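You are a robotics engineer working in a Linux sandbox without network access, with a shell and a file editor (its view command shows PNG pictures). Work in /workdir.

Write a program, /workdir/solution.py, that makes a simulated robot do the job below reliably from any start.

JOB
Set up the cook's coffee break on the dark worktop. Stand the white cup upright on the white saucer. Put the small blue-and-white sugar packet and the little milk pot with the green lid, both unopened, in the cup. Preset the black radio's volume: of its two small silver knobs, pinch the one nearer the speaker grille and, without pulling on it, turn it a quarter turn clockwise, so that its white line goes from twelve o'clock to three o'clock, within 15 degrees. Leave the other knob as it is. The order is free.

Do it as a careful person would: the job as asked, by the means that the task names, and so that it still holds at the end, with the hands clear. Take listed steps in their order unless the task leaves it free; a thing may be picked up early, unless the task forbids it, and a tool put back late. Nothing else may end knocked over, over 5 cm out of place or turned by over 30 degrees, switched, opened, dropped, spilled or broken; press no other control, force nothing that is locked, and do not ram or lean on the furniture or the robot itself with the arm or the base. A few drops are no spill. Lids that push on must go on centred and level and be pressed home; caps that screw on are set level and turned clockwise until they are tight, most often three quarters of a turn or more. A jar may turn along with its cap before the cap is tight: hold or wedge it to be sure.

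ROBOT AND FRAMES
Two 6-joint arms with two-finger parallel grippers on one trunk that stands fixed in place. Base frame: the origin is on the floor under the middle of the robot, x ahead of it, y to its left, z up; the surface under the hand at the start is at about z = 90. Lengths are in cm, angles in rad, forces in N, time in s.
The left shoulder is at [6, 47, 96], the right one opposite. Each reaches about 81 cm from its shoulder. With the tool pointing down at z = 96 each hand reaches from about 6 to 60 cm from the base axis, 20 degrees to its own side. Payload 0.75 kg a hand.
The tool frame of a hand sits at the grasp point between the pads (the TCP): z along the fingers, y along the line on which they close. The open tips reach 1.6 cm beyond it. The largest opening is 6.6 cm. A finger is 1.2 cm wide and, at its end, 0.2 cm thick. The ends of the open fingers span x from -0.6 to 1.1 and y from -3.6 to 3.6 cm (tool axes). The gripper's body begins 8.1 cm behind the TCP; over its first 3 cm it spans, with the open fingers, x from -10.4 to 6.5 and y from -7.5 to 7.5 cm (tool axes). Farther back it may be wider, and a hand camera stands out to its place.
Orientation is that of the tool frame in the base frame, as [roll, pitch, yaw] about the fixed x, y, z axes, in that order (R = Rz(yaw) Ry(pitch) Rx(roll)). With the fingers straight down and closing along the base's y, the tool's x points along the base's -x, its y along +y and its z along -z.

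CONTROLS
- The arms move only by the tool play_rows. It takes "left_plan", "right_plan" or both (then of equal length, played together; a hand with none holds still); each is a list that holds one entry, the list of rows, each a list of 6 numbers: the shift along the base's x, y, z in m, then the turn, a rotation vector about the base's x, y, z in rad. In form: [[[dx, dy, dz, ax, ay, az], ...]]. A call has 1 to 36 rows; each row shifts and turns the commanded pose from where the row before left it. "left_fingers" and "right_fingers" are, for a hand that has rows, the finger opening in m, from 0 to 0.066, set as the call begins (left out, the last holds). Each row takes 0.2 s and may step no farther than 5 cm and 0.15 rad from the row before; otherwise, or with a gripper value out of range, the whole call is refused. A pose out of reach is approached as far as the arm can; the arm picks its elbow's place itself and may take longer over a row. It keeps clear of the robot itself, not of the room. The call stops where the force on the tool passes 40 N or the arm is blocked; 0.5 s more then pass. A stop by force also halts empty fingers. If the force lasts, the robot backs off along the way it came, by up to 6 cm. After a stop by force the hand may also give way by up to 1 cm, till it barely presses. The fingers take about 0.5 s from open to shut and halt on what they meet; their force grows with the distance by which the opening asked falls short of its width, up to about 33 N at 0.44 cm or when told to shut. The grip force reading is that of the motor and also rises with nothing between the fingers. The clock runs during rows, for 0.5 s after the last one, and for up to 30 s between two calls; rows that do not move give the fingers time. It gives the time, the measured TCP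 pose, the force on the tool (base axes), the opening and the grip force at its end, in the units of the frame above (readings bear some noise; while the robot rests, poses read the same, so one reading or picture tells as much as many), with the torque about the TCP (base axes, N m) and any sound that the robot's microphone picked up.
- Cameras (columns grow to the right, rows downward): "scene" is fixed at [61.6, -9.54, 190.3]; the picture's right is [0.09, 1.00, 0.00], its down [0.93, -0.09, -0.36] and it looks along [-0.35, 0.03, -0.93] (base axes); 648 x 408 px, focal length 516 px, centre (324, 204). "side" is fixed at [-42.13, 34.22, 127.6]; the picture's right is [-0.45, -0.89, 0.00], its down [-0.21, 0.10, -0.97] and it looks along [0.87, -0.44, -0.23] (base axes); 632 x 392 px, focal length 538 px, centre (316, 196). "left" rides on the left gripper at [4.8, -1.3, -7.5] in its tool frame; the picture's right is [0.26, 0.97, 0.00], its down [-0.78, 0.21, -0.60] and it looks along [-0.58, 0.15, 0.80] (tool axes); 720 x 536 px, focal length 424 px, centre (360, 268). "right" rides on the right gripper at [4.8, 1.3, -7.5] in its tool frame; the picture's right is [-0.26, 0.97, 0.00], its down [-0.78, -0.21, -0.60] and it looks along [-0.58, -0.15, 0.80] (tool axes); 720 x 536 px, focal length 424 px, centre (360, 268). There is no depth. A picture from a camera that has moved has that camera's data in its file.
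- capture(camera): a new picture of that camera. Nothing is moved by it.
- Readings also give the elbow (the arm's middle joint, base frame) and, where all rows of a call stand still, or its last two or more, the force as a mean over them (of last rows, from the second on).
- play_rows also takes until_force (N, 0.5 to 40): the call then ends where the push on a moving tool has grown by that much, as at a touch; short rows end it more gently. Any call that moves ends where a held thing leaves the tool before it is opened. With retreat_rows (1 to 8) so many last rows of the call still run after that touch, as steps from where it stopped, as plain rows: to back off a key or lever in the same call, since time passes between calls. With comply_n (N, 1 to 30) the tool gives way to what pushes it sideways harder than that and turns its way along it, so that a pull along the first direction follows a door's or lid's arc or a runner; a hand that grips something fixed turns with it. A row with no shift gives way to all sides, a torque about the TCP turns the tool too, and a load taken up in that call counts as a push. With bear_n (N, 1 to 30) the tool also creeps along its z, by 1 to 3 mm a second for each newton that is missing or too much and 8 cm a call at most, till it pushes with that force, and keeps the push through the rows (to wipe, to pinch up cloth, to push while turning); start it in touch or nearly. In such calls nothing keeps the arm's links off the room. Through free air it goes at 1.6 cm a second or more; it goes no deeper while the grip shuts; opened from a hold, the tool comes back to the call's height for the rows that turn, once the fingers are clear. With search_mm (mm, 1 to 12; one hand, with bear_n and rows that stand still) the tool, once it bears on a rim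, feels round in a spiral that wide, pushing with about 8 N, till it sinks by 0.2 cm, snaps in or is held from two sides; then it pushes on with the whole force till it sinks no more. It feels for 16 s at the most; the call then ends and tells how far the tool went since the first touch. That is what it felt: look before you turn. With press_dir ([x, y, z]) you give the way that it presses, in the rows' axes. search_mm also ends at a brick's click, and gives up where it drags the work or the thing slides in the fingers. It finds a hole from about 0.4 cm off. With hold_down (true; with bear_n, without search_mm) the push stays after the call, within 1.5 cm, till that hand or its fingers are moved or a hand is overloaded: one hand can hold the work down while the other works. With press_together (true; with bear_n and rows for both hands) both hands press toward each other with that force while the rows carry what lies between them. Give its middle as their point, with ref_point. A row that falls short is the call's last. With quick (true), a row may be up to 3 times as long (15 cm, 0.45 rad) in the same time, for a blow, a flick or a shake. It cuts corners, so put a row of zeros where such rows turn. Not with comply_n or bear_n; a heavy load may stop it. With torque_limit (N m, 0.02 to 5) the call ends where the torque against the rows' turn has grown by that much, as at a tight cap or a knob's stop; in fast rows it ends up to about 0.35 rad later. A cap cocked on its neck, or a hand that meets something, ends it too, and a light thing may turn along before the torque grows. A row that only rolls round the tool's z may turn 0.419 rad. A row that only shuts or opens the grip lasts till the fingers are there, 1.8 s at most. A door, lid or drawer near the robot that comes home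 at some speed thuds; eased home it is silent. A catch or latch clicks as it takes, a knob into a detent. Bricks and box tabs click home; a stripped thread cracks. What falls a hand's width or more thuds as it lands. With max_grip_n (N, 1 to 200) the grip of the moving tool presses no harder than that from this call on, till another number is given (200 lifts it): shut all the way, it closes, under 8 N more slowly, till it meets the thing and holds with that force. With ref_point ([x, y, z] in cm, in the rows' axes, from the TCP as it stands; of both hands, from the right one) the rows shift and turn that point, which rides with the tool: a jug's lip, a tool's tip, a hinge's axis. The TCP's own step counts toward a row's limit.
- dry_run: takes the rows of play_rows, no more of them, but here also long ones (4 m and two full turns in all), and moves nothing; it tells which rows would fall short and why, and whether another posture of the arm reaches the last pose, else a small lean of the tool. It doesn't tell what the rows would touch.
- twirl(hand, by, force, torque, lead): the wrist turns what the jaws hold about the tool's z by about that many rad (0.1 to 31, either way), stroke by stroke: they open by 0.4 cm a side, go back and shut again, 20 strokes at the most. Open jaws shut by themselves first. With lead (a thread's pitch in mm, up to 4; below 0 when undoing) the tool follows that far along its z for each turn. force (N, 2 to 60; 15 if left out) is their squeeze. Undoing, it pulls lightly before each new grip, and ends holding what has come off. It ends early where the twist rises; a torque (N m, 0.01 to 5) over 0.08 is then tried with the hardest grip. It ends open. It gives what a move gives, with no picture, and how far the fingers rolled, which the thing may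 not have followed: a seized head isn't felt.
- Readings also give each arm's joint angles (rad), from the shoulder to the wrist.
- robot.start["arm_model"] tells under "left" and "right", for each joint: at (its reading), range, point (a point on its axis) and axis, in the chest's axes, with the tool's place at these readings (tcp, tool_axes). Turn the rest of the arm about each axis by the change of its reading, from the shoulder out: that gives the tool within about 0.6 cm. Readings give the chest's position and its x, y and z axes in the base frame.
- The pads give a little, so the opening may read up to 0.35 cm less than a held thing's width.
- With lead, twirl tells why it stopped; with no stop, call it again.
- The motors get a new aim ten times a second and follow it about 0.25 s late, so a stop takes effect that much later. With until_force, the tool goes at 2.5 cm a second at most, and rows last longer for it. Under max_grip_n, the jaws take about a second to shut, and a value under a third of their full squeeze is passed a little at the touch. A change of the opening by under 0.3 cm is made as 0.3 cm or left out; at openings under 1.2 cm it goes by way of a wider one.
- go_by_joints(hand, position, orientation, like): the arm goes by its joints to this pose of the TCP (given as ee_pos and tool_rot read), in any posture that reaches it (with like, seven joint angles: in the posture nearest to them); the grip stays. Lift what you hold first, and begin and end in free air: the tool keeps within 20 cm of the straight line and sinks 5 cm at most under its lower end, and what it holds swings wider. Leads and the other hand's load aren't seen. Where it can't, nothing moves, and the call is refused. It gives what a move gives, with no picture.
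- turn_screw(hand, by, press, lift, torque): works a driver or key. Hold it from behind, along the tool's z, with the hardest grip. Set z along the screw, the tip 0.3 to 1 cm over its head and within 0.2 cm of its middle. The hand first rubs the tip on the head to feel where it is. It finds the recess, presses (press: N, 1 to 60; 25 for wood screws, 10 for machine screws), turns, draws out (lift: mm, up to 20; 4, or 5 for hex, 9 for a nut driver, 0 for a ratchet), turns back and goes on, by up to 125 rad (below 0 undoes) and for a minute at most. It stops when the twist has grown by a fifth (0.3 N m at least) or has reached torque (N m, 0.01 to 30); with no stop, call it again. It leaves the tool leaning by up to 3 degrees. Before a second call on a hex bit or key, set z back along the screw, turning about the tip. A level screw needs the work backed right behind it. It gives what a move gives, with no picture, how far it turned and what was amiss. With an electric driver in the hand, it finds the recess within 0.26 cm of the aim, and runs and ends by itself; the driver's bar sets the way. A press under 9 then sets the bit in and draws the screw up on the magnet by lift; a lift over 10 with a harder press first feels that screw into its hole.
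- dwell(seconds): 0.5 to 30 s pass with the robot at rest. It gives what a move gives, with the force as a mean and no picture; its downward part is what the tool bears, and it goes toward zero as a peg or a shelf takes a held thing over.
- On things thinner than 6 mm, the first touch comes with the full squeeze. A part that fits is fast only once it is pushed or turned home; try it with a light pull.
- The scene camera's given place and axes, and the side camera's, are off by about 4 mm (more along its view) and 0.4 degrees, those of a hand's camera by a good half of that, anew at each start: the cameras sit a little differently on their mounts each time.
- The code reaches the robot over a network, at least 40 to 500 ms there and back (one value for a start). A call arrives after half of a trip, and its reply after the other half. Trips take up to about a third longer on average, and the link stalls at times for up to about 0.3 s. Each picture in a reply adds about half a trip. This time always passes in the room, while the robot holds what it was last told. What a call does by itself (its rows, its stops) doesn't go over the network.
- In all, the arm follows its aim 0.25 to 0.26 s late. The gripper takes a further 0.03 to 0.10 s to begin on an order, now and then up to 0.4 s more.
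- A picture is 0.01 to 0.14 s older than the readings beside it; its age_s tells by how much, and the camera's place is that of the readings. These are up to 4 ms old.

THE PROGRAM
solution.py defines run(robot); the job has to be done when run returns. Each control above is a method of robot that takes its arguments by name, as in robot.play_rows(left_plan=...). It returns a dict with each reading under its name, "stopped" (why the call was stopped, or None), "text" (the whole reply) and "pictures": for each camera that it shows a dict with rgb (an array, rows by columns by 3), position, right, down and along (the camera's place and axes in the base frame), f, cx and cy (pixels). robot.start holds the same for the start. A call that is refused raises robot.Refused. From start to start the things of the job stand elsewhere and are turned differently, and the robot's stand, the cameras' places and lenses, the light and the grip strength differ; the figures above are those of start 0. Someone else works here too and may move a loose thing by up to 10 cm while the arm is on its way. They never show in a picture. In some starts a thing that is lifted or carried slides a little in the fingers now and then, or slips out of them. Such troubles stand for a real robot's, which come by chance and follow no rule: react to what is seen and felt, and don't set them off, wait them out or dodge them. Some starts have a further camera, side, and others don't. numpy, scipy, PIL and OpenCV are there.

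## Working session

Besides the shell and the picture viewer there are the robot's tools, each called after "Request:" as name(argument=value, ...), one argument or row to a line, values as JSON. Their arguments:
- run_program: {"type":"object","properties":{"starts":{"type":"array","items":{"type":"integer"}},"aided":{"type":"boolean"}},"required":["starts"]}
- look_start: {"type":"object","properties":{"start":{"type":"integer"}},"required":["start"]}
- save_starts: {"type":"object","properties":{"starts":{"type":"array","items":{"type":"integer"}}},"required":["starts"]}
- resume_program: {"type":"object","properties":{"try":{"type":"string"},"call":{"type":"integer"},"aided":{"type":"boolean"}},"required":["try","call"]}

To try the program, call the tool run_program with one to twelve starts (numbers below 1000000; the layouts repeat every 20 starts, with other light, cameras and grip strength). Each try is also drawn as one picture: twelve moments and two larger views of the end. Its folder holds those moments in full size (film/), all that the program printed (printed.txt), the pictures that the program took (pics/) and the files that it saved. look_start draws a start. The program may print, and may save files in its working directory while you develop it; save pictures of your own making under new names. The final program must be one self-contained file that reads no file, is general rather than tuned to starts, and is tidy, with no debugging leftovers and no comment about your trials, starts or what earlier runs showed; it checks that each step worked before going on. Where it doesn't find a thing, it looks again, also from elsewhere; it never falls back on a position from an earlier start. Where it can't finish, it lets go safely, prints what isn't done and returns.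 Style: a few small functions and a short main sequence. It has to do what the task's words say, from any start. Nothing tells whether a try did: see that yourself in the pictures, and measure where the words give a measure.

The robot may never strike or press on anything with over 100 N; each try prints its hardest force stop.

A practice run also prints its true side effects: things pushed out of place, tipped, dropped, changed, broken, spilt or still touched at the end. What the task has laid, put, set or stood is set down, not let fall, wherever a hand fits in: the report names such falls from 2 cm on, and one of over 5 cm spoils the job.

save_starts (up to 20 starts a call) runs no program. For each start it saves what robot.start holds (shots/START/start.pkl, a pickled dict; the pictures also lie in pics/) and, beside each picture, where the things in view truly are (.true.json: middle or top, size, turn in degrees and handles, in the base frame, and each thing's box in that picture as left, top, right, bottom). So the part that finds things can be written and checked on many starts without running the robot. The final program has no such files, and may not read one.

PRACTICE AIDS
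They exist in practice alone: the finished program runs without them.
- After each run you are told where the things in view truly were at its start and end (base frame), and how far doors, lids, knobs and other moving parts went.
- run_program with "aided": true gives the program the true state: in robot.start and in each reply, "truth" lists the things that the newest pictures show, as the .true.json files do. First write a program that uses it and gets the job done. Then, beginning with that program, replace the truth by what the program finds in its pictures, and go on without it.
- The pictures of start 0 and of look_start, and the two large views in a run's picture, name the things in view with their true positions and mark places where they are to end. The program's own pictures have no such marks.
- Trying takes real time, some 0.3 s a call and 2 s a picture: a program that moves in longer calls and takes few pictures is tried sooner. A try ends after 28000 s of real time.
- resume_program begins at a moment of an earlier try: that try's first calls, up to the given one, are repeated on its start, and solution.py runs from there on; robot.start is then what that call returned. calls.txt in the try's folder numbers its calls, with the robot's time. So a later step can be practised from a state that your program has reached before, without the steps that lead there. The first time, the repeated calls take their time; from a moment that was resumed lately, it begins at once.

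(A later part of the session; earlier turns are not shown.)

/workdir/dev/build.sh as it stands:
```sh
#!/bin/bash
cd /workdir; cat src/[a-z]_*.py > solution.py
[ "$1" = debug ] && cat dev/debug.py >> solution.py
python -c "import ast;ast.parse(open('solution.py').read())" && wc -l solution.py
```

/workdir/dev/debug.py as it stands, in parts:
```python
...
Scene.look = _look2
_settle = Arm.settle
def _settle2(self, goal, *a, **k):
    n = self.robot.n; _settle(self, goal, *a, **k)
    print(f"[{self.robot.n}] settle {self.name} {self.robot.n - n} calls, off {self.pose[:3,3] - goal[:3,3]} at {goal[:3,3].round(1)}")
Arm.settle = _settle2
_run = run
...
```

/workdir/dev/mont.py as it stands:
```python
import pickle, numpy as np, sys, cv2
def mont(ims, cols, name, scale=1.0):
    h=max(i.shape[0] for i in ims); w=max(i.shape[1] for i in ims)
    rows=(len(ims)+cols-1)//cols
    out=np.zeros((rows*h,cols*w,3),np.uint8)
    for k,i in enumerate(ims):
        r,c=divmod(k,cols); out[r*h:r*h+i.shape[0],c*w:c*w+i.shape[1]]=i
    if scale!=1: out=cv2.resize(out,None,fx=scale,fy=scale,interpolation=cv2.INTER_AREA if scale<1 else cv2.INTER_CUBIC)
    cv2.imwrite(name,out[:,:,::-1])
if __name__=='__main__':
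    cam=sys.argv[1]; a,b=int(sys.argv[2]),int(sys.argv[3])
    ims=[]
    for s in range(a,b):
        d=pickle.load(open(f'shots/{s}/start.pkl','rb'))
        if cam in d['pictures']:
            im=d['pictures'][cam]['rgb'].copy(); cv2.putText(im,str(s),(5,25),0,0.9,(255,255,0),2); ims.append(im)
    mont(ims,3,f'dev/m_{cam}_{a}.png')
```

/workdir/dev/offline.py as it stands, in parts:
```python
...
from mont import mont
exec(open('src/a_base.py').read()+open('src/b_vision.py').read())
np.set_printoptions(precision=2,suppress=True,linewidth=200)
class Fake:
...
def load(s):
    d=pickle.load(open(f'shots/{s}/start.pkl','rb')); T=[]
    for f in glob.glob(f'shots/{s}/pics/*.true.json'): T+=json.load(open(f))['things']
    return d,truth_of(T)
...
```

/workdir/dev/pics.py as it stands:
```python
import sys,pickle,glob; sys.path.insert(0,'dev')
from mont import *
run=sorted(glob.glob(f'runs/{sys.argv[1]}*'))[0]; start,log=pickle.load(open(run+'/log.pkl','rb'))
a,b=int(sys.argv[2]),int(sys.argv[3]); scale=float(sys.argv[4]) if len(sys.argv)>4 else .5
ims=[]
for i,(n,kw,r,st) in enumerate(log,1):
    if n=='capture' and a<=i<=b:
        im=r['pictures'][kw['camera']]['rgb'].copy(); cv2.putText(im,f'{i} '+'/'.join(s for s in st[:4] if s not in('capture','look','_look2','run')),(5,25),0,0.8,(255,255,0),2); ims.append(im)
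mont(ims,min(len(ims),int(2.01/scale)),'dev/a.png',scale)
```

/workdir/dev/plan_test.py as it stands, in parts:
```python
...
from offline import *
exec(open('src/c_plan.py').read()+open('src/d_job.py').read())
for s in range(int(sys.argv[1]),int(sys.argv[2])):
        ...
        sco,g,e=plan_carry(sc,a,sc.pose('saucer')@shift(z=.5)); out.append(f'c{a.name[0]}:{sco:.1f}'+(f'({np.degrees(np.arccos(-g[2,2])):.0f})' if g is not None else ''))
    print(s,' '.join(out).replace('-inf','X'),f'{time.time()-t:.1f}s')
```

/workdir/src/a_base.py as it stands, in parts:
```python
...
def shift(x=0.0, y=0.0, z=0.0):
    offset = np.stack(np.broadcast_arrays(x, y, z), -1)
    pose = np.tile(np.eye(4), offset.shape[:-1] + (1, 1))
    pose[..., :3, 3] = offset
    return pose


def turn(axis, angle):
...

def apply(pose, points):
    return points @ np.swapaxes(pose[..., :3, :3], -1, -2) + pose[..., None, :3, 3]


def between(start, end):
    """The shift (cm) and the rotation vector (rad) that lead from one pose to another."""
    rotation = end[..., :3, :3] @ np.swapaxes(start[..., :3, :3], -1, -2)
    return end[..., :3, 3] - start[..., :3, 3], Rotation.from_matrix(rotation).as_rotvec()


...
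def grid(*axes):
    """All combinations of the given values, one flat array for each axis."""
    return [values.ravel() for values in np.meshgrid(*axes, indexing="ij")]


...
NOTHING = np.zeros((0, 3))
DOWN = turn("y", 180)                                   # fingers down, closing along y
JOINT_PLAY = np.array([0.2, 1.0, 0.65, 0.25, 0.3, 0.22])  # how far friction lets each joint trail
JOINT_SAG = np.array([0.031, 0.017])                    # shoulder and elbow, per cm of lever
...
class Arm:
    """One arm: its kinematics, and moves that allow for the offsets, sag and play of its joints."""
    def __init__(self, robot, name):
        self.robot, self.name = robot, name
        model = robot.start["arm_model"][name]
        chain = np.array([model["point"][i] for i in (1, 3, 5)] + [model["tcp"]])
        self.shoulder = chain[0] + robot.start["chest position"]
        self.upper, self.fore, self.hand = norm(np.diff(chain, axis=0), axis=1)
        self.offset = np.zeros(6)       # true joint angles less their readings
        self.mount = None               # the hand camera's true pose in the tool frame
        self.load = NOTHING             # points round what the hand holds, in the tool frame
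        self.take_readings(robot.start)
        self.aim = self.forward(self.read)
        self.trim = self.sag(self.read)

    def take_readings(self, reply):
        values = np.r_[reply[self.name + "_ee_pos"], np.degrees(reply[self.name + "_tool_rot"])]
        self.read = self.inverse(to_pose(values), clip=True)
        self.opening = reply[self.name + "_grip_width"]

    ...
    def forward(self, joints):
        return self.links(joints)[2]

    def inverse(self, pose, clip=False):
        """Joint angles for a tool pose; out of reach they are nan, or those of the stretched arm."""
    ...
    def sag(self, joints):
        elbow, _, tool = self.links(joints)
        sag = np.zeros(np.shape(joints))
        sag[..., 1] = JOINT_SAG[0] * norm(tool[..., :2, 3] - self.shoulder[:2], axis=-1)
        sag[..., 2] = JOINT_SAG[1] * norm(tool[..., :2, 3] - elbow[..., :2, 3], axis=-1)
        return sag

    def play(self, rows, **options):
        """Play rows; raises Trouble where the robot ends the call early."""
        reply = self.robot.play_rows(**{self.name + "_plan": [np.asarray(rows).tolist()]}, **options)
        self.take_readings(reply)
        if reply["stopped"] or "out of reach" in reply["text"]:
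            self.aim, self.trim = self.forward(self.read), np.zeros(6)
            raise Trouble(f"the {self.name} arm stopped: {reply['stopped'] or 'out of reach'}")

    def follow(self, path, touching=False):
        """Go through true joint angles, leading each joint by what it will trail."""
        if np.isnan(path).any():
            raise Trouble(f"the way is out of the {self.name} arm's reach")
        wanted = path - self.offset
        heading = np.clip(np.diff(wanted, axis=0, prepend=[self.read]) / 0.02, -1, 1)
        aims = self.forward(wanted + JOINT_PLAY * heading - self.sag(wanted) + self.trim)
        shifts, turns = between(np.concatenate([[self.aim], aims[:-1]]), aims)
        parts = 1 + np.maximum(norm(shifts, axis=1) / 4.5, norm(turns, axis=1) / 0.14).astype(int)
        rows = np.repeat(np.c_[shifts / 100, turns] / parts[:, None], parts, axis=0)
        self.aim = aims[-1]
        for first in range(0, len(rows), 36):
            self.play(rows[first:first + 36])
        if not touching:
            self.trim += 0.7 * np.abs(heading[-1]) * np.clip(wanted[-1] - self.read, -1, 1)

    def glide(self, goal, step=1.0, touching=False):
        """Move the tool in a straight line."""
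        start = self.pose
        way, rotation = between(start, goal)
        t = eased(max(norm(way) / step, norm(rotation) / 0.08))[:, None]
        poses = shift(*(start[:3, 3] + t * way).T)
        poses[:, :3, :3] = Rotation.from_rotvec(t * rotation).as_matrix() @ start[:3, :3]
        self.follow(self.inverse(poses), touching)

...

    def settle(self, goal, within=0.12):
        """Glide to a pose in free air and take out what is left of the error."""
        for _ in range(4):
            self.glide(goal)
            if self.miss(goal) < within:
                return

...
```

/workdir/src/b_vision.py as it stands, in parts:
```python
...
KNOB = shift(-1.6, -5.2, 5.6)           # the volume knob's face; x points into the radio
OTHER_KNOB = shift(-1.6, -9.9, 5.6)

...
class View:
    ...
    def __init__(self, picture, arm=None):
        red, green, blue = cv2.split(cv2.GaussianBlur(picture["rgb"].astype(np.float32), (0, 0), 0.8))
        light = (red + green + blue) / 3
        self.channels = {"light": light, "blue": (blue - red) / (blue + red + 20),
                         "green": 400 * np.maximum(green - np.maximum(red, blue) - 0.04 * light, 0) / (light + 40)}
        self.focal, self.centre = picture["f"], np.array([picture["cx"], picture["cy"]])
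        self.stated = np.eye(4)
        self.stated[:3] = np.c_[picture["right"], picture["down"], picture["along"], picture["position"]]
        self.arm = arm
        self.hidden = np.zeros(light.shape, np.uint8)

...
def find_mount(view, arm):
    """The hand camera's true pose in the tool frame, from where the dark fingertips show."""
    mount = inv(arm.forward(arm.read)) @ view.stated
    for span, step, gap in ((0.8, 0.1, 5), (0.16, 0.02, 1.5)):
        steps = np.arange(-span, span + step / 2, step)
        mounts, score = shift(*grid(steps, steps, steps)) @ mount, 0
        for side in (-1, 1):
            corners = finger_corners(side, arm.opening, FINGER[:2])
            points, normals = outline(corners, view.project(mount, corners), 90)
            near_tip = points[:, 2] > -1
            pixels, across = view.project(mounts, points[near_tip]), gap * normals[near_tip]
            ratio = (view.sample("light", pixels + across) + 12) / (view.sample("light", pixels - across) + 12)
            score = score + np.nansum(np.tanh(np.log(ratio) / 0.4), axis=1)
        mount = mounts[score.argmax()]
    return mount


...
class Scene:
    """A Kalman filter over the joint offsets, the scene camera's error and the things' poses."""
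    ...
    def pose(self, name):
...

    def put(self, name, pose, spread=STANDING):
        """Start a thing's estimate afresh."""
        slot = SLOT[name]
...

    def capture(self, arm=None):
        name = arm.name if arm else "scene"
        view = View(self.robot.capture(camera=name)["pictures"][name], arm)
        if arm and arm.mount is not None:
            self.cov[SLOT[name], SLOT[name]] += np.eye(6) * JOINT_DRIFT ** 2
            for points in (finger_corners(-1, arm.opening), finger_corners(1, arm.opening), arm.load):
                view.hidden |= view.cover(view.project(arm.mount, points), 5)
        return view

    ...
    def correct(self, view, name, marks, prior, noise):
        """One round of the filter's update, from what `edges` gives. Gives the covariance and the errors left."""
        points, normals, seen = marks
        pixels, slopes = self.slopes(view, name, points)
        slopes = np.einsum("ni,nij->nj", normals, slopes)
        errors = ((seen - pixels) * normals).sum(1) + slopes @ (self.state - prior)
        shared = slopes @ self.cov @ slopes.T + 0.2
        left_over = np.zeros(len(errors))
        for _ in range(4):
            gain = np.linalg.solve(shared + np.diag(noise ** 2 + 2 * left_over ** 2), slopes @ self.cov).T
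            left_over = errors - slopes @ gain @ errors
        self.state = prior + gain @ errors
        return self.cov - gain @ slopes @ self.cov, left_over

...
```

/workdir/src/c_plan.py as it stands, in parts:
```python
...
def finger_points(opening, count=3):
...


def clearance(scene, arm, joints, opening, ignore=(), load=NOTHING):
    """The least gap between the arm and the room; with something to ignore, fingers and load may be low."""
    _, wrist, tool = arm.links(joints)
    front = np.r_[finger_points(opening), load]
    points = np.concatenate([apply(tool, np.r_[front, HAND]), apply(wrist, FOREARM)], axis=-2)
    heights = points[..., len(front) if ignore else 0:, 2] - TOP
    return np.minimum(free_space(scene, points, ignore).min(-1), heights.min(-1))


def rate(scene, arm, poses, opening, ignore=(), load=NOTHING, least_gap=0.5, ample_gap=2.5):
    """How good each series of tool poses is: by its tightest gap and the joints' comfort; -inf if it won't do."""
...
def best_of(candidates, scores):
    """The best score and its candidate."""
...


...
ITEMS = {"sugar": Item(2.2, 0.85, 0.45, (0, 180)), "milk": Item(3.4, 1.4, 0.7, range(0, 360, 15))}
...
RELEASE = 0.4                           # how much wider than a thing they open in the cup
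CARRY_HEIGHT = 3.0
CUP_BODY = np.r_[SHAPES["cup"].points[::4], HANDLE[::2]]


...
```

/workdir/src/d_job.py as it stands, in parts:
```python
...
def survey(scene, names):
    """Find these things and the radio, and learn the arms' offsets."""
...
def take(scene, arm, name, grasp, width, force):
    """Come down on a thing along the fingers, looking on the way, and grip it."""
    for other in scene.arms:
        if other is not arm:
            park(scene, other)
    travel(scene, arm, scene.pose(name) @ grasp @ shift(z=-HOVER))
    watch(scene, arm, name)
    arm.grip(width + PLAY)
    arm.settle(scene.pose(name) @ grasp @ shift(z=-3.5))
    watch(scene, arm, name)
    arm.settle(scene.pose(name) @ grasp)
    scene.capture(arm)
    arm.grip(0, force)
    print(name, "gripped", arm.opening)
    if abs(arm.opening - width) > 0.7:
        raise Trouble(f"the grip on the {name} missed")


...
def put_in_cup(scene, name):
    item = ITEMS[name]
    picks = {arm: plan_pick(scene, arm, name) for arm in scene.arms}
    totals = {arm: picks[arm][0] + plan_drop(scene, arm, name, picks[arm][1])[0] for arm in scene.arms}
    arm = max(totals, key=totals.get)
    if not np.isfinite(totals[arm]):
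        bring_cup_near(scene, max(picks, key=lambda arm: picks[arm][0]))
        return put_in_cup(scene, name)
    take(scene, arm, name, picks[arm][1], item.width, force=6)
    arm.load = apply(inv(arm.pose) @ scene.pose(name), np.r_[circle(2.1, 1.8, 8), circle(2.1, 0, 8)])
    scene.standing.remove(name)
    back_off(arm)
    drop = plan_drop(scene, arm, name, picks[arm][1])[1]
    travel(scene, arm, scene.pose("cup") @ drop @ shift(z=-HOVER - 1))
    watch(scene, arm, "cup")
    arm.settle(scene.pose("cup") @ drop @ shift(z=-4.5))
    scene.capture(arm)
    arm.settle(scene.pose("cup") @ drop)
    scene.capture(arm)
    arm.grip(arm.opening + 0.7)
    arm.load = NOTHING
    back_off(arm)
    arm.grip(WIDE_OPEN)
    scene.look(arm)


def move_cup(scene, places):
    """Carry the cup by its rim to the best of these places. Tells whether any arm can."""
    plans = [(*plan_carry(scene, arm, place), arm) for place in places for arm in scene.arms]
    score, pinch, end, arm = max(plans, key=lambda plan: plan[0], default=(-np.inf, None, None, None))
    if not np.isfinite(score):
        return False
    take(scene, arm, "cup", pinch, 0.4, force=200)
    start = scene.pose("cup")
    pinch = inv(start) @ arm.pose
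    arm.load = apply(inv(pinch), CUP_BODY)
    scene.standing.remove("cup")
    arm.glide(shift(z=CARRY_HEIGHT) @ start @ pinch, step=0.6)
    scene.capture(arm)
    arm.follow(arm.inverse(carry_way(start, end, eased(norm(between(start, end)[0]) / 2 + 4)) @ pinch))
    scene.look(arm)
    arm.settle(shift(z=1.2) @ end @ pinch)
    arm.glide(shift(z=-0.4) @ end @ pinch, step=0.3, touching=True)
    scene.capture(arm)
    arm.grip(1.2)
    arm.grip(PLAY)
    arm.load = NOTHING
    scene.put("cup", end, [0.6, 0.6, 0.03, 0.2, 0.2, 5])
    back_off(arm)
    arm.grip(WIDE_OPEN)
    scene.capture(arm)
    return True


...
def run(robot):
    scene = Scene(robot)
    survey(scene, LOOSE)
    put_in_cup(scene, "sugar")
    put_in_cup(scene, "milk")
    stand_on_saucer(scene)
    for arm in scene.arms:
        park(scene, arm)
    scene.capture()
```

View /workdir/dev/a.png

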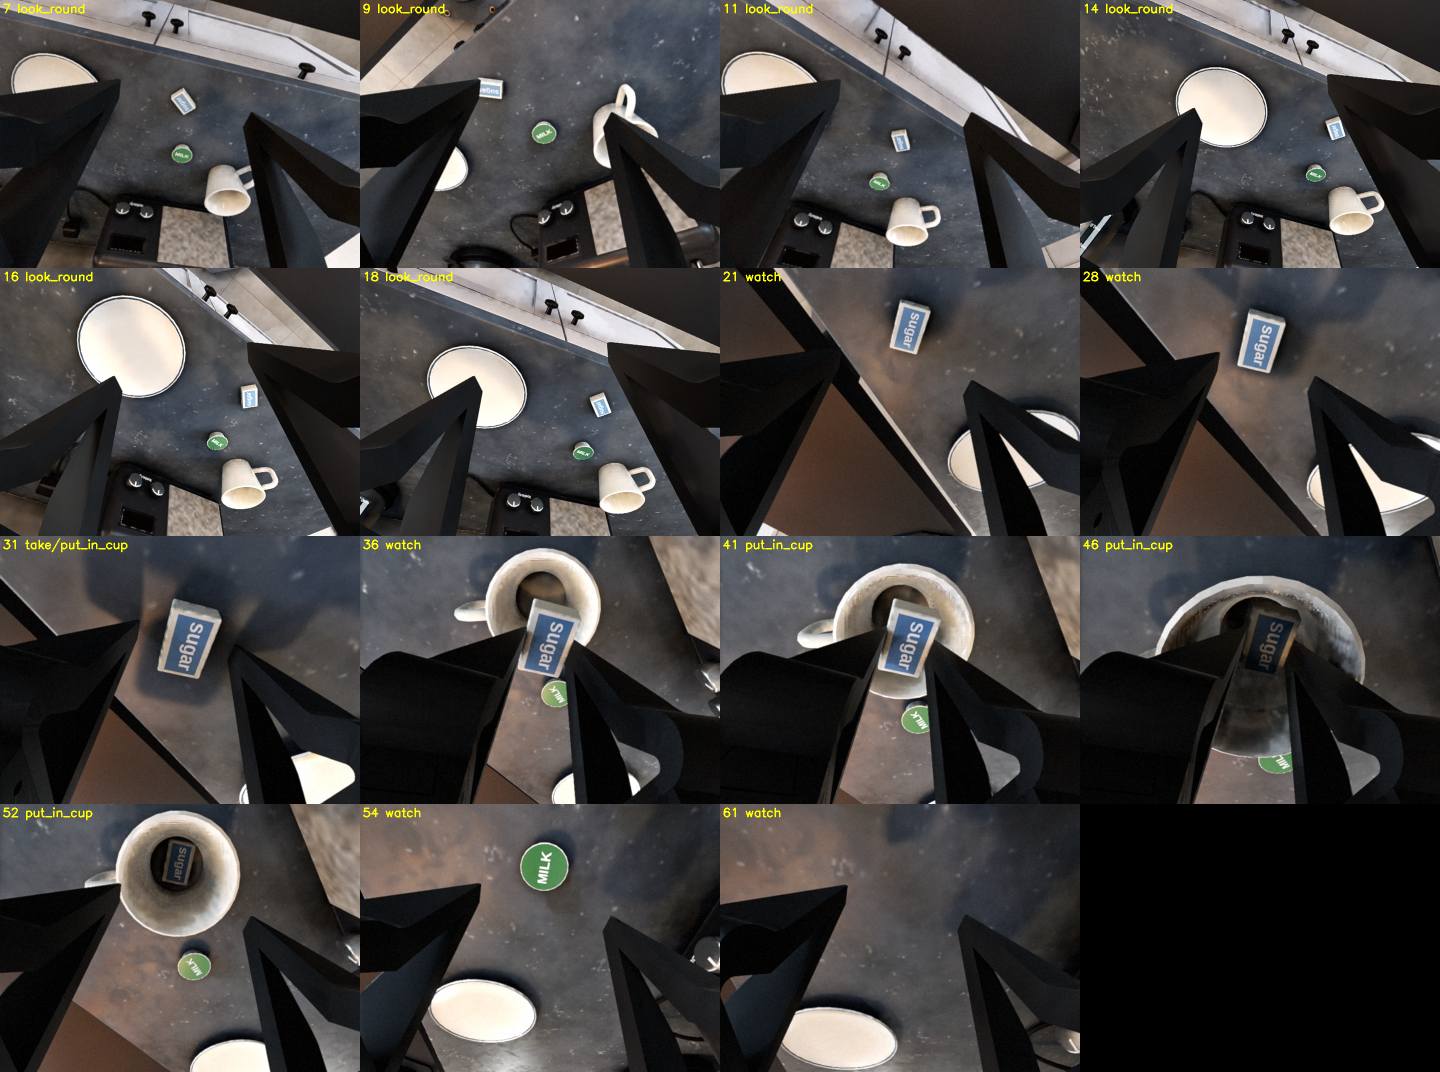

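```bash
cd /workdir && cat > dev/lag.py <<'E'
import sys,glob; sys.path.insert(0,'dev')
from offline import *
run=sorted(glob.glob(f'runs/{sys.argv[1]}*'))[0]; start,log=pickle.load(open(run+'/log.pkl','rb'))
arms={n:Arm(Fake(start),n) for n in('left','right')}
for i,(n,kw,r,st) in enumerate(log,1):
    if n!='play_rows': continue
    for name,a in arms.items():
        if name+'_plan' in kw:
            rows=np.array(kw[name+'_plan'][0]); c0=a.inverse(a.aim,True); r0=a.read.copy()
            for row in rows:
                a.aim[:3,3]+=row[:3]*100; a.aim[:3,:3]=Rotation.from_rotvec(row[3:]).as_matrix()@a.aim[:3,:3]
            a.take_readings(r); c=a.inverse(a.aim,True)
            if int(sys.argv[2])<=i<=int(sys.argv[3]): print(i,name[0],len(rows),'dcmd',(c-c0).round(1),'dread',(a.read-r0).round(2),'lag',(c+a.sag(c)-a.read).round(2), r[name+'_grip_width'])
E
python dev/lag.py 008 20 60
```

```text
20 l 28 dcmd [-55.9  45.1 -21.8   0.1 -23.6  77.4] dread [-55.95  43.9  -20.68  -0.29 -22.61  77.33] lag [-0.79  1.71  0.11  0.96 -1.26 -0.46] 6.6
22 l 2 dcmd [0. 0. 0. 0. 0. 0.] dread [-0.2   0.31 -0.46  0.03  0.04  0.03] lag [-0.59  1.4   0.57  0.93 -1.3  -0.49] 4.81
23 l 1 dcmd [0. 0. 0. 0. 0. 0.] dread [-0.02  0.03 -0.06 -0.    0.03 -0.02] lag [-0.58  1.37  0.64  0.93 -1.33 -0.47] 4.81
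24 l 7 dcmd [ 0.1  1.4  6.2  0.3 -6.6 -0.8] dread [ 0.04  1.38  5.59  0.05 -6.3  -0.24] lag [-0.54  1.36  1.21  1.17 -1.64 -0.98] 4.81
25 l 2 dcmd [-0.1 -2.3 -1.4  0.5 -0.4 -0.1] dread [-0.01 -0.27 -0.34  0.61 -1.01 -0.15] lag [-0.63 -0.6   0.2   1.06 -1.07 -0.93] 4.81
26 l 2 dcmd [ 0.  -0.1  1.5  0.1  0.9  0.3] dread [-0.03 -0.02  0.43  0.09  0.85  0.05] lag [-0.55 -0.67  1.2   1.05 -1.04 -0.69] 4.81
27 l 2 dcmd [ 0.1 -0.  -1.5 -0.1 -0.9 -0.3] dread [-0.02 -0.06 -0.86  0.02 -0.32 -0.12] lag [-0.39 -0.63  0.62  0.91 -1.65 -0.86] 4.81
29 l 7 dcmd [-0.1  4.   5.8 -0.1 -6.   0.4] dread [-0.1   1.89  5.31  0.06 -6.43  0.09] lag [-0.4   1.5   1.06  0.74 -1.24 -0.58] 4.81
30 l 2 dcmd [ 0.2  0.1 -1.7 -0.3  0.9  0. ] dread [ 0.07  0.06 -0.42 -0.29  0.06  0.29] lag [-0.27  1.56 -0.25  0.77 -0.44 -0.84] 4.81
32 l 2 dcmd [0. 0. 0. 0. 0. 0.] dread [ 0.03  0.01 -0.29  0.03  0.16 -0.09] lag [-0.3   1.55  0.04  0.74 -0.6  -0.75] 2.16
33 l 1 dcmd [0. 0. 0. 0. 0. 0.] dread [ 0.    0.02 -0.04  0.    0.01  0.  ] lag [-0.3   1.52  0.08  0.74 -0.62 -0.75] 2.16
34 l 8 dcmd [-0.1 -5.4 -9.1  0.2 12.2 -0. ] dread [-0.01 -3.12 -9.18 -0.05 12.41  0.07] lag [-0.41 -0.72  0.25  1.02 -0.81 -0.84] 2.16
35 l 8 dcmd [ 19.8   5.  -11.1   8.3   5.9  28.2] dread [ 19.62   3.47 -12.21   8.45   6.94  27.72] lag [-0.22  0.94  1.37  0.91 -1.84 -0.33] 2.16
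37 l 7 dcmd [ 0.8  0.3  7.4 -0.8 -7.7 -0.5] dread [ 0.69  0.35  6.83 -0.39 -7.34 -0.3 ] lag [-0.14  0.94  1.98  0.52 -2.15 -0.5 ] 2.16
38 l 2 dcmd [ 0.1 -2.1 -1.4  0.3 -0.1  0.3] dread [ 0.04 -0.03 -0.38  0.11 -0.39  0.42] lag [-0.11 -1.11  1.    0.69 -1.86 -0.63] 2.16
39 l 2 dcmd [ 0.  -0.1  1.5 -0.3  0.8 -0.6] dread [ 0.06 -0.23  0.92 -0.38  0.19 -0.55] lag [-0.13 -0.97  1.54  0.77 -1.27 -0.71] 2.16
40 l 2 dcmd [-0.2  2.1 -1.8  0.7  0.   0.6] dread [ 0.06  0.   -0.82  0.84  0.4   0.23] lag [-0.4   1.15  0.6   0.63 -1.61 -0.3 ] 2.16
42 l 9 dcmd [ 1.   2.   7.1 -0.6 -8.5 -0.6] dread [ 0.76  1.81  6.12 -0.91 -8.1  -0.26] lag [-0.2   1.35  1.54  0.96 -1.97 -0.6 ] 2.16
43 l 2 dcmd [-0.4  0.2 -1.5  0.6  0.7  0.1] dread [-0.05  0.21 -0.69  0.33  0.12  0.21] lag [-0.59  1.34  0.73  1.21 -1.39 -0.7 ] 2.16
44 l 2 dcmd [ 0.2  0.   1.6  0.2 -0.1 -0.3] dread [-0.07 -0.02  0.92  0.34 -0.15 -0.12] lag [-0.36  1.37  1.36  1.03 -1.35 -0.86] 2.16
45 l 2 dcmd [ 0.3  0.  -1.7 -0.6  0.2 -0.1] dread [ 0.06  0.14 -1.   -0.02  0.41 -0.1 ] lag [-0.17  1.3   0.7   0.47 -1.56 -0.82] 2.16
47 l 2 dcmd [0. 0. 0. 0. 0. 0.] dread [-0.01  0.03 -0.05  0.03  0.15 -0.12] lag [-0.16  1.27  0.75  0.44 -1.71 -0.7 ] 2.86
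48 l 1 dcmd [0. 0. 0. 0. 0. 0.] dread [0. 0. 0. 0. 0. 0.] lag [-0.16  1.27  0.75  0.44 -1.71 -0.7 ] 2.86
49 l 8 dcmd [-1.6 -4.3 -9.9  0.  12.3  0.8] dread [-1.38 -1.9  -9.95 -0.27 11.77  0.64] lag [-0.39 -1.19  0.86  0.73 -1.16 -0.52] 2.86
50 l 2 dcmd [0. 0. 0. 0. 0. 0.] dread [-0.03 -0.09 -0.21  0.03  0.41  0.01] lag [-0.36 -1.11  1.07  0.71 -1.57 -0.53] 6.55
51 l 1 dcmd [0. 0. 0. 0. 0. 0.] dread [ 0.   -0.07  0.03 -0.03 -0.07  0.01] lag [-0.36 -1.03  1.04  0.73 -1.49 -0.54] 6.55
53 l 10 dcmd [ -8.3   8.5  -6.4  -8.2   2.  -49.1] dread [ -8.28   5.46  -4.85  -8.1    0.81 -49.06] lag [-0.41  2.11 -0.54  0.63 -0.31 -0.55] 6.55
55 l 2 dcmd [0. 0. 0. 0. 0. 0.] dread [-0.04  0.05 -0.04 -0.   -0.01 -0.04] lag [-0.36  2.06 -0.5   0.63 -0.3  -0.51] 5.95
56 l 1 dcmd [0. 0. 0. 0. 0. 0.] dread [-0.01  0.02 -0.03 -0.    0.01 -0.01] lag [-0.35  2.05 -0.48  0.63 -0.31 -0.5 ] 5.95
57 l 7 dcmd [ 0.1  1.3  6.5  0.3 -6.4  1.3] dread [-0.01  1.33  5.59  0.07 -5.91  0.79] lag [-0.26  2.    0.37  0.84 -0.77  0.03] 5.95
58 l 2 dcmd [-0.1  0.2 -2.  -0.2  0.9  0.2] dread [-0.01  0.58 -1.53 -0.33  0.64  0.67] lag [-0.34  1.68 -0.08  0.94 -0.52 -0.47] 5.95
59 l 2 dcmd [ 0.  -2.2  1.7  0.6 -0.8 -0.7] dread [ 0.05 -0.05  1.25  0.51 -0.64 -0.43] lag [-0.35 -0.44  0.36  1.05 -0.64 -0.77] 5.95
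60 l 2 dcmd [-0.2 -0.1 -1.8 -0.6  0.9  0.3] dread [-0.04 -0.1  -1.14 -0.35  0.73 -0.15] lag [-0.46 -0.46 -0.28  0.75 -0.48 -0.32] 5.95
```

```bash
cd /workdir && python dev/lag.py 008 1 19; python - <<'E'
import pickle
start,log=pickle.load(open('runs/008_start3/log.pkl','rb'))
for i,(n,kw,r,st) in enumerate(log[:20],1):
    if n=='play_rows': print(i,[l for l in r['text'].split('\n') if not l.startswith(('left_','right_','chest','clock')) and 'allow a turn' not in l], len(kw.get('left_plan',kw.get('right_plan'))[0]), r['clock'])
E
```

```text
3 l 14 dcmd [ 37.2 -23.1  25.6  -0.1  -3.2  37.3] dread [ 37.71 -22.44  24.79  -0.42  -2.6   37.53] lag [-0.46 -0.02  1.28  0.31 -0.64 -0.27] 6.6
4 r 5 dcmd [  0.1 -10.   13.2  -0.2  -4.2   0.5] dread [ 0.17 -9.13 12.66 -0.13 -3.93  0.66] lag [-0.12 -0.22  1.06 -0.09 -0.27 -0.13] 6.6
6 l 24 dcmd [-67.6  38.8 -37.8   0.1  -0.9 -67.5] dread [-68.26  37.22 -35.65   0.89  -2.07 -67.92] lag [ 0.2   2.22 -0.82 -0.53  0.53  0.14] 6.6
8 l 13 dcmd [ 20.1 -12.2  18.1   0.9  -5.5  68. ] dread [20.45 -9.9  16.59 -0.05 -4.77 68.07] lag [-0.15 -0.3   0.74  0.39 -0.18  0.11] 6.6
10 l 18 dcmd [-27.9  24.3 -31.1  -0.2   7.5 -97.8] dread [-28.32  22.48 -30.32   0.9    7.32 -97.55] lag [ 0.32  1.81 -0.05 -0.76  0.05 -0.1 ] 6.6
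12 l 27 dcmd [ 75.5 -50.8  50.3  -0.1   0.6  95. ] dread [ 76.61 -49.6   49.04  -1.36   0.98  95.46] lag [-0.83 -0.23  1.21  0.54 -0.28 -0.53] 6.6
13 r 25 dcmd [ 70.7  52.7 -58.8   0.1   6.6  30.3] dread [ 70.66  52.   -57.92  -0.25   6.21  30.45] lag [-0.08  1.29  0.15  0.3   0.15 -0.27] 6.6
15 r 5 dcmd [ -5.8   0.9   3.    1.2  -4.7 -18.9] dread [ -5.44   0.99   2.25   0.96  -4.49 -18.44] lag [-0.46  1.24  0.96  0.52 -0.11 -0.75] 6.6
17 r 5 dcmd [ 7.4  0.7  0.4  0.2 -1.3 22.5] dread [ 7.22  0.41  1.14  0.24 -1.8  21.76] lag [-0.25  1.52  0.22  0.49  0.35 -0.06] 6.6
19 r 26 dcmd [-72.5 -55.1  55.2  -0.2  -1.2 -37.3] dread [-72.6  -54.37  54.42   0.3   -0.78 -37.13] lag [-0.15 -0.06  1.02 -0.04 -0.1  -0.25] 6.6
3 [] 14 3.8
4 [] 5 5.4
6 [] 24 18.8
8 [] 13 22.4
10 [] 18 26.8
12 [] 27 33.0
13 [] 25 38.7
15 [] 5 40.5
17 [] 5 42.3
19 [] 26 48.3
20 [] 28 54.7
```

```bash
cd /workdir && python - <<'E'
p='src/a_base.py'; s=open(p).read()
s=s.replace("JOINT_PLAY = np.array([0.2, 1.0, 0.65, 0.25, 0.3, 0.22])  #","JOINT_PLAY = np.array([0.2, 0.95, 0.4, 0.2, 0.27, 0.2])   #")
old=s[s.index("        heading = np.clip(np.diff("):s.index("    def glide(")]
new='''        leads = []
        for step in np.diff(wanted, axis=0, prepend=[self.read]):
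            self.heading = np.clip(self.heading + step / 0.04, -1, 1)
            leads.append(JOINT_PLAY * self.heading)
        aims = self.forward(wanted + leads - self.sag(wanted) + self.trim)
        shifts, turns = between(np.concatenate([[self.aim], aims[:-1]]), aims)
        parts = 1 + np.maximum(norm(shifts, axis=1) / 4.5, norm(turns, axis=1) / 0.14).astype(int)
        rows = np.r_[np.repeat(np.c_[shifts / 100, turns] / parts[:, None], parts, axis=0), np.zeros((2, 6))]
        self.aim = aims[-1]
        for part in np.array_split(rows, -(-len(rows) // 36)):
            self.play(part)
        if not touching:
            self.trim += 0.8 * self.heading ** 2 * np.clip(wanted[-1] - self.read, -1.5, 1.5)

'''
s=s.replace(old,new)
s=s.replace('''        self.trim = self.sag(self.read)

''','''        self.trim = self.sag(self.read)  # what the joints' aims were found to need besides
        self.heading = np.zeros(6)      # the way that each joint last moved

''')
s=s.replace("def settle(self, goal, within=0.12):","def settle(self, goal, within=0.15):").replace("for _ in range(4):\n            self.glide(goal)","for _ in range(3):\n            self.glide(goal)")
s=s.replace('''        self.mount = None               # the hand camera's true pose in the tool frame
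''','')
s=s.replace('''        self.aim = self.forward(self.read)
        self.trim = self.sag''','''        self.aim = self.forward(self.read)
        self.stated_mount = inv(self.aim) @ stated_pose(robot.start["pictures"][name])
        self.mount = self.stated_mount  # the hand camera's true pose in the tool frame
        self.trim = self.sag''')
s=s.replace('''def apply(pose''','''def stated_pose(picture):
    return np.r_[np.c_[picture["right"], picture["down"], picture["along"], picture["position"]], [[0, 0, 0, 1]]]


def apply(pose''')
open(p,'w').write(s)
p='src/b_vision.py'; s=open(p).read()
s=s.replace('''        self.stated = np.eye(4)
        self.stated[:3] = np.c_[picture["right"], picture["down"], picture["along"], picture["position"]]
        self.arm = arm
''','''        self.stated, self.arm = stated_pose(picture), arm
''')
s=s.replace('''    mount = inv(arm.forward(arm.read)) @ view.stated
''','''    mount = arm.stated_mount
''')
s=s.replace('''        if arm and arm.mount is not None:
''','''        if arm:
            arm.read = arm.inverse(view.stated @ inv(arm.stated_mount), clip=True)
''')
open(p,'w').write(s)
p='src/d_job.py'; s=open(p).read()
s=s.replace("arm.settle(scene.pose(name) @ grasp @ shift(z=-3.5))","arm.glide(scene.pose(name) @ grasp @ shift(z=-3.5))")
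s=s.replace('''arm.settle(scene.pose("cup") @ drop @ shift(z=-4.5))''','''arm.glide(scene.pose("cup") @ drop @ shift(z=-4.5))''')
s=s.replace('''    arm.settle(scene.pose("cup") @ drop)
''','''    arm.glide(scene.pose("cup") @ drop, touching=True)
''')
s=s.replace("arm.settle(shift(z=1.2) @ end @ pinch)","arm.glide(shift(z=1.2) @ end @ pinch)")
s=s.replace('''    put_in_cup(scene, "sugar")
    put_in_cup(scene, "milk")
''','''    for name in ITEMS:
        for _ in range(2):
            try:
                put_in_cup(scene, name)
                break
            except Trouble as t:
                print(t)
                survey(scene, [name])
''')
open(p,'w').write(s)
p='dev/debug.py'; s=open(p).read()
s=s.replace("_settle = Arm.settle","_settle = Arm.glide").replace("Arm.settle = _settle2","Arm.glide = _settle2").replace("settle {self.name} {self.robot.n - n} calls,","glide {_inspect.stack()[1].function}")
open(p,'w').write(s)
E
python - <<'E'
import pickle,sys
sys.path.insert(0,'/workdir/dev')
import os; os.chdir('/workdir')
from offline import *
for s in (0,4,18):
    d,T=load(s)
    for n in('left','right'): print(Arm(Fake(d),n).stated_mount[:3].round(3).ravel())
E
dev/build.sh debug
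```

```text
[ 0.26 -0.78 -0.58  4.69  0.97  0.2   0.15 -1.26 -0.   -0.6   0.8  -7.57]
[-0.26 -0.78 -0.58  4.75  0.97 -0.21 -0.15  1.28 -0.   -0.6   0.8  -7.45]
[ 0.26 -0.78 -0.58  4.84  0.97  0.2   0.15 -1.2  -0.   -0.6   0.8  -7.57]
[-0.26 -0.78 -0.58  4.8   0.97 -0.21 -0.15  1.24 -0.   -0.6   0.8  -7.43]
[ 0.26 -0.78 -0.57  4.84  0.97  0.21  0.15 -1.18  0.   -0.59  0.8  -7.58]
[-0.26 -0.78 -0.58  4.8   0.97 -0.21 -0.15  1.21 -0.   -0.6   0.8  -7.43]
878 solution.py
```

Request:
run_program(
  starts=[3],
  aided=true,
)

```text
start 3: the program ran to its end; ended at 169 s after 95 calls; force stops 0; side effects: none; picture: runs/009_start3/film.png
truly, at the start (base frame, cm): coffee cup middle [44.1, 24.1, 93.3], turned 147.0 degrees; saucer by the waffle iron middle [34.6, -6.3, 90.9], turned -170.0 degrees; sugar cube pack middle [30.8, 11.8, 90.6], turned -132.0 degrees; milk portion middle [40.8, 13.9, 90.8], turned 86.0 degrees; radio volume knob middle [54.1, 9.8, 95.6], turned to 0.0 degrees (shut 0.0, open 270.0); radio middle [59.2, 15.0, 99.6], turned -90.0 degrees; radio tuning knob middle [54.1, 5.1, 95.6], turned to 0.0 degrees (shut 0.0, open 270.0); kettle switch middle [57.9, -26.0, 93.8], turned to 0.0 degrees (shut 0.0, open 14.0); far cupboard left drawer middle [46.0, 34.5, 76.4], slid to 0.0 (shut 0.0, open 39.0); kettle lid middle [68.9, -27.3, 111.5], turned to -0.0 degrees (shut 0.0, open 82.0)
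truly, at the end (base frame, cm): coffee cup middle [34.6, -4.5, 94.1], turned 96.0 degrees; saucer by the waffle iron middle [34.6, -6.3, 90.9], turned -170.0 degrees; sugar cube pack middle [34.9, -6.2, 92.0], turned 157.0 degrees; milk portion middle [34.2, -6.6, 93.4], turned -26.0 degrees; radio volume knob middle [54.1, 9.8, 95.6], turned to 0.0 degrees (shut 0.0, open 270.0); kettle switch middle [57.9, -26.0, 93.8], turned to 0.0 degrees (shut 0.0, open 14.0); far cupboard left drawer middle [46.0, 34.5, 76.4], slid to 0.0 (shut 0.0, open 39.0)
truly, parts that move: radio volume knob turns from 0 (shut) to 270 (open) degrees: 0 at the start, 0 to 0 on the way, 0 at the end; radio tuning knob turns from 0 (shut) to 270 (open) degrees: 0 at the start, 0 to 0 on the way, 0 at the end; kettle switch turns from 0 (shut) to 14 (open) degrees: 0 at the start, 0 to 0 on the way, 0 at the end; far cupboard left drawer slides from 0 (shut) to 390 (open) mm: 0 at the start, 0 to 0 on the way, 0 at the end; kettle lid turns from 0 (shut) to 82 (open) degrees: -0 at the start, -0 to -0 on the way, -0 at the end; far cupboard right drawer slides from 0 (shut) to 390 (open) mm: 0 at the start, 0 to 0 on the way, 0 at the end
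 41s] look right look_round: cup[ 45.5  23.2 149.6] mil[40.9 13.8  7.1] rad[55.  14.9 -0.1] sau[34.7 -6.4  3.9] sug[30.9 11.7 47.2]
[16 44s] look right look_round: cup[ 45.5  23.2 150.3] mil[41.  13.8  7.6] rad[55.1 14.9 -0.1] sau[34.8 -6.4  4.1] sug[30.9 11.7 47.2]
[18 46s] look right look_round: cup[ 45.5  23.2 149.9] mil[40.9 13.8  7.7] rad[55.  14.9 -0.1] sau[34.7 -6.4  4. ] sug[30.9 11.7 47.2]
[21 59s] look left watch: sug[30.9 11.7 47.3]
[24] glide take off [-0.04  0.1  -0.21] at [30.7 11.5 95.5]
[25 63s] look left watch: sug[30.9 11.7 47.3]
[26] glide settle off [-0.22  0.01 -0.05] at [30.7 11.5 92. ]
[27] glide settle off [ 0.09 -0.11  0.07] at [30.7 11.5 92. ]
[28] glide settle off [ 0.01  0.05 -0.06] at [30.7 11.5 92. ]
sugar gripped 2.16
[32] glide back_off off [-0.09 -0.01 -0.29] at [30.7 11.7 98.8]
[34 78s] look left watch: cup[ 45.8  23.2 149.8] mil[41.2 13.8  7.5]
[35] glide put_in_cup off [-0.19 -0.11 -0.01] at [45.6 23.  99.2]
[37] glide put_in_cup off [0.06 0.05 0.11] at [46.1 23.4 94.8]
[41] glide back_off off [ 0.11 -0.07 -0.27] at [ 45.4  22.9 101.7]
[44 90s] look left put_in_cup: cup[ 45.9  23.2 149.6] mil[41.2 13.8  7.7] sau[34.9 -6.4  3.8]
[46 93s] look left watch: mil[41.2 13.8  6.5] sau[34.9 -6.4  3.8]
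[49] glide take off [-0.03  0.05  0.09] at [41.1 13.5 95.8]
[50 98s] look left watch: mil[41.2 13.8  6.3] sau[34.9 -6.4  3.9]
[51] glide settle off [-0.12 -0.04 -0.1 ] at [41.1 13.5 92.3]
[52] glide settle off [0.12 0.01 0.08] at [41.1 13.5 92.3]
milk gripped 3.43
[56] glide back_off off [ 0.03  0.05 -0.32] at [41.3 13.5 99.5]
[58 112s] look left watch: cup[ 45.9  23.3 149.4]
[59] glide put_in_cup off [-0.1   0.15  0.2 ] at [ 46.   23.3 100.4]
[61] glide put_in_cup off [-0.28 -0.27  0.44] at [46.  23.3 95.9]
[65] glide back_off off [-0.15 -0.24  0.11] at [ 45.6  23.1 103.4]
[68 125s] look left put_in_cup: cup[ 45.9  23.4 149.4] sau[34.9 -6.3  3.9]
[70 130s] look left watch: cup[ 45.9  23.3 149.5] rad[55.3 14.9 -0.1]
[73] glide take off [0.01 0.13 0.33] at [42.4 20.6 99.5]
[74 135s] look left watch: cup[ 45.9  23.3 149.4] rad[55.3 14.9 -0.1]
[75] glide settle off [ 0.01  0.01 -0.01] at [43.3 20.5 96.1]
cup gripped 0.31
[79] glide move_cup off [-0.    0.   -0.61] at [43.4 20.6 99.1]
[82 150s] look left move_cup: 
[83] glide move_cup off [-0.04  0.02 -0.42] at [31.3 -5.5 97.8]
[84] glide move_cup off [ 0.01 -0.07  0.58] at [31.3 -5.5 96.2]
[90] glide back_off off [-0.04 -0.02 -0.11] at [ 30.6  -3.6 103.3]
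END calls 95 clock 169 cpu 11
```

```bash
cd /workdir && python dev/pics.py 009 50 95
```

```text
(no output)
```

View /workdir/dev/a.png

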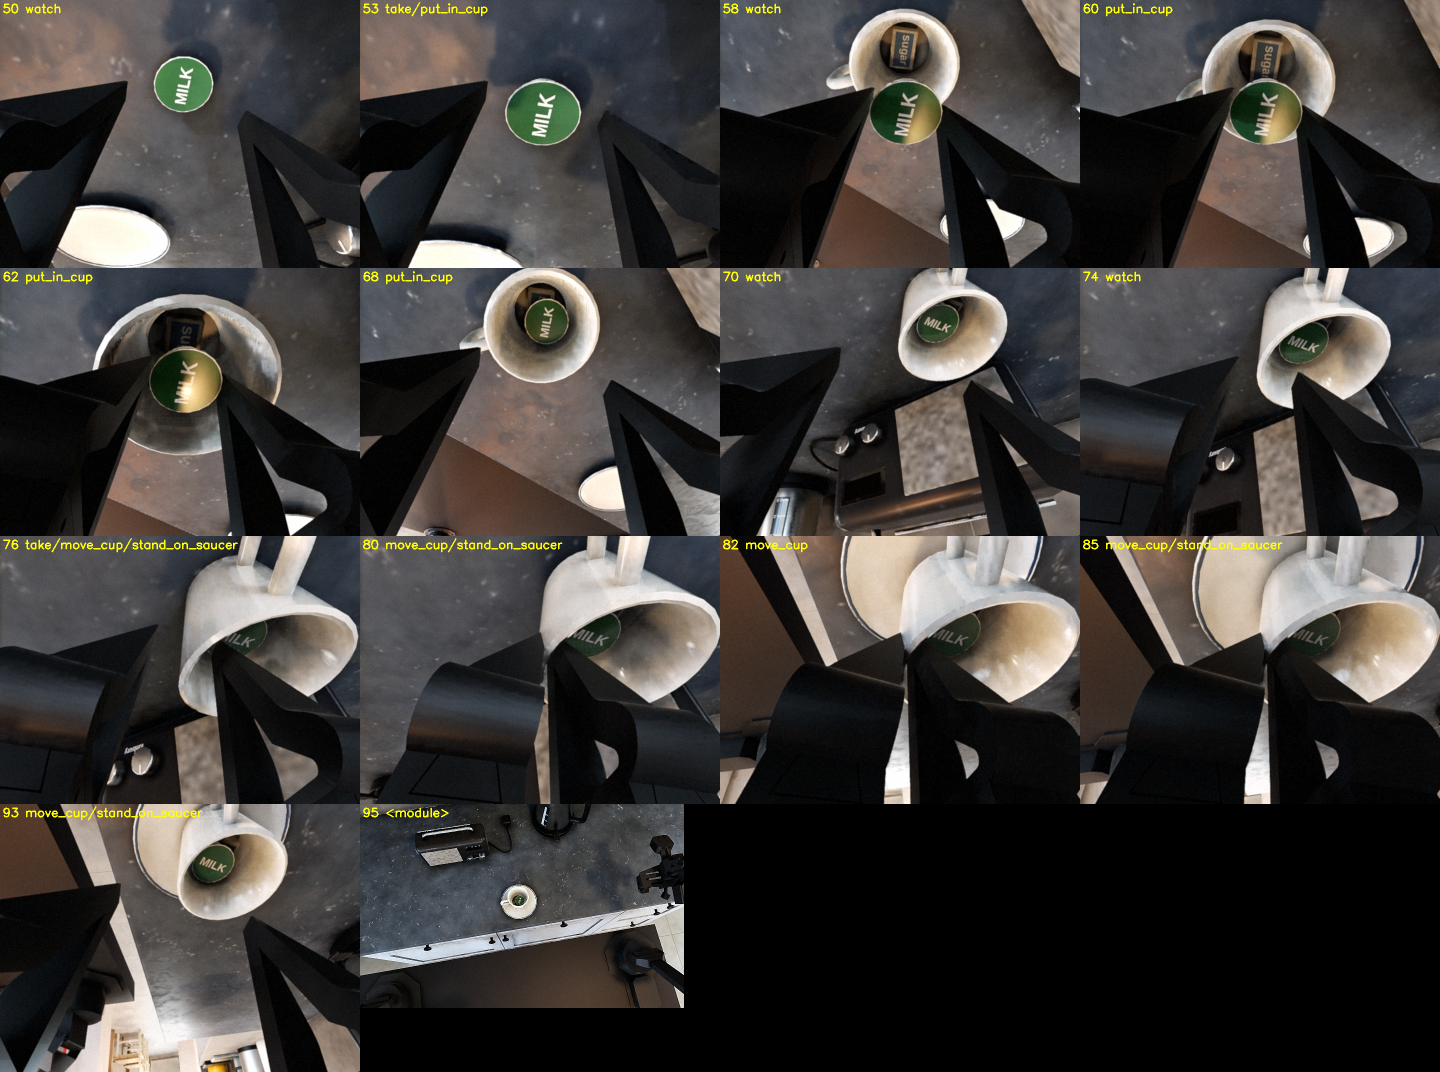

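```bash
cd /workdir && cat >> src/c_plan.py <<'E'


def on_knob(roll, tilt):
    """The tool's pose in the radio's frame when it pinches the knob, tilted down and rolled about the knob's axis."""
    return KNOB @ turn("x", roll) @ shift(0.55) @ turn("y", tilt - 90) @ DOWN @ shift(-0.3, 0, -1.05)


def plan_stroke(scene, arm, angle):
    """The score, tilt, first and last roll of the best stroke that turns the knob by this angle or a part of it."""
    tilt, first, part = grid((22, 26, 30, 34), np.arange(-60, 61, 5), (1, 1 / 2, 1 / 3))
    rolls = first[:, None] + np.outer(part * angle, np.linspace(0, 1, 5))
    poses = scene.pose("radio") @ on_knob(rolls, tilt[:, None])
    poses = np.concatenate([shift(-KNOB_HOVER) @ poses[:, :1], poses, shift(-KNOB_HOVER) @ poses[:, -1:]], axis=1)
    fingers = rate(scene, arm, poses, KNOB_WIDTH + 1, ("knob", "radio"), least_gap=0.3)
    body = rate(scene, arm, poses, None, ample_gap=2, least_gap=1.2)
    return best_of(np.c_[tilt, rolls[:, [0, -1]]], np.where(np.isfinite(fingers), body + 1.2 * part, -np.inf))
E
python - <<'E'
p='src/c_plan.py'; s=open(p).read()
s=s.replace('''    front = np.r_[finger_points(opening), load]
''','''    front = np.r_[finger_points(opening) if opening else NOTHING, load]
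''')
s=s.replace('''CARRY_HEIGHT = 3.0
''','''CARRY_HEIGHT = 3.0
KNOB_HOVER = 4.0
''')
open(p,'w').write(s)
p='src/b_vision.py'; s=open(p).read()
s=s.replace('''OTHER_KNOB = ''','''KNOB_WIDTH = 2.7
OTHER_KNOB = ''')
open(p,'w').write(s)
E
cat > dev/plan_knob.py <<'E'
import sys; sys.path.insert(0,'dev')
from offline import *
exec(open('src/c_plan.py').read()+open('src/d_job.py').read())
for s in (0,1,2,4,5,8,9,14,18):
    d,T=load(s); sc=Scene(Fake(d))
    for n,p in T.items(): sc.put(n,shift(*p[:3])@turn('z',p[3]))
    sc.put('cup',sc.pose('saucer')@shift(z=.8)@turn('z',90)); sc.standing-={'milk','sugar'}
    t=time.time()
    print(s,(sc.pose('radio')@KNOB)[:2,3],T['saucer'][:2],[ (a.name[0],*[np.round(x,1).tolist() for x in plan_stroke(sc,a,ang)]) for ang in (90,45) for a in sc.arms],f'{time.time()-t:.1f}')
E
python dev/plan_knob.py
```

```text
0 [53.3  9.8] [ 43.2 -10.3] [('l', 1.9, [22.0, -20.0, 25.0]), ('r', -inf, [22.0, -60.0, 30.0]), ('l', 2.5, [22.0, -20.0, 25.0]), ('r', -inf, [22.0, -60.0, -15.0])] 0.2
1 [53.3 -5.2] [ 42.2 -19.5] [('l', -inf, [22.0, -60.0, 30.0]), ('r', 1.9, [30.0, -30.0, 0.0]), ('l', 1.8, [34.0, -40.0, -25.0]), ('r', 2.5, [22.0, -30.0, 15.0])] 0.1
2 [ 53.3 -20.2] [ 35.9 -39.3] [('l', -inf, [22.0, -60.0, 30.0]), ('r', 1.9, [34.0, -40.0, -10.0]), ('l', -inf, [22.0, -60.0, -15.0]), ('r', 2.5, [34.0, -45.0, 0.0])] 0.1
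4 [58.3 14.8] [40.4 -5.9] [('l', 1.9, [22.0, -20.0, 25.0]), ('r', -inf, [22.0, -60.0, 30.0]), ('l', 2.5, [22.0, -20.0, 25.0]), ('r', -inf, [22.0, -60.0, -15.0])] 0.2
5 [ 53.3 -10.2] [ 43.2 -26.6] [('l', -inf, [22.0, -60.0, 30.0]), ('r', 2.0, [34.0, -40.0, -10.0]), ('l', -inf, [22.0, -60.0, -15.0]), ('r', 2.5, [34.0, -45.0, 0.0])] 0.2
8 [ 53.3 -15.2] [ 39.  -35.5] [('l', -inf, [22.0, -60.0, 30.0]), ('r', 1.9, [34.0, -40.0, -10.0]), ('l', -inf, [22.0, -60.0, -15.0]), ('r', 2.5, [34.0, -45.0, 0.0])] 0.2
9 [ 58.3 -15.2] [ 38.4 -35.5] [('l', -inf, [22.0, -60.0, 30.0]), ('r', 2.0, [34.0, -40.0, -10.0]), ('l', -inf, [22.0, -60.0, -15.0]), ('r', 2.5, [34.0, -45.0, 0.0])] 0.1
14 [53.3 -0.2] [ 41.9 -21.2] [('l', 1.9, [34.0, -30.0, 0.0]), ('r', 1.8, [22.0, -10.0, 20.0]), ('l', 2.3, [34.0, -45.0, 0.0]), ('r', 2.0, [22.0, -10.0, 12.5])] 0.1
18 [ 58.3 -20.2] [ 39.7 -35.2] [('l', -inf, [22.0, -60.0, 30.0]), ('r', 1.9, [34.0, -40.0, -10.0]), ('l', -inf, [22.0, -60.0, -15.0]), ('r', 2.5, [34.0, -45.0, 0.0])] 0.1
```

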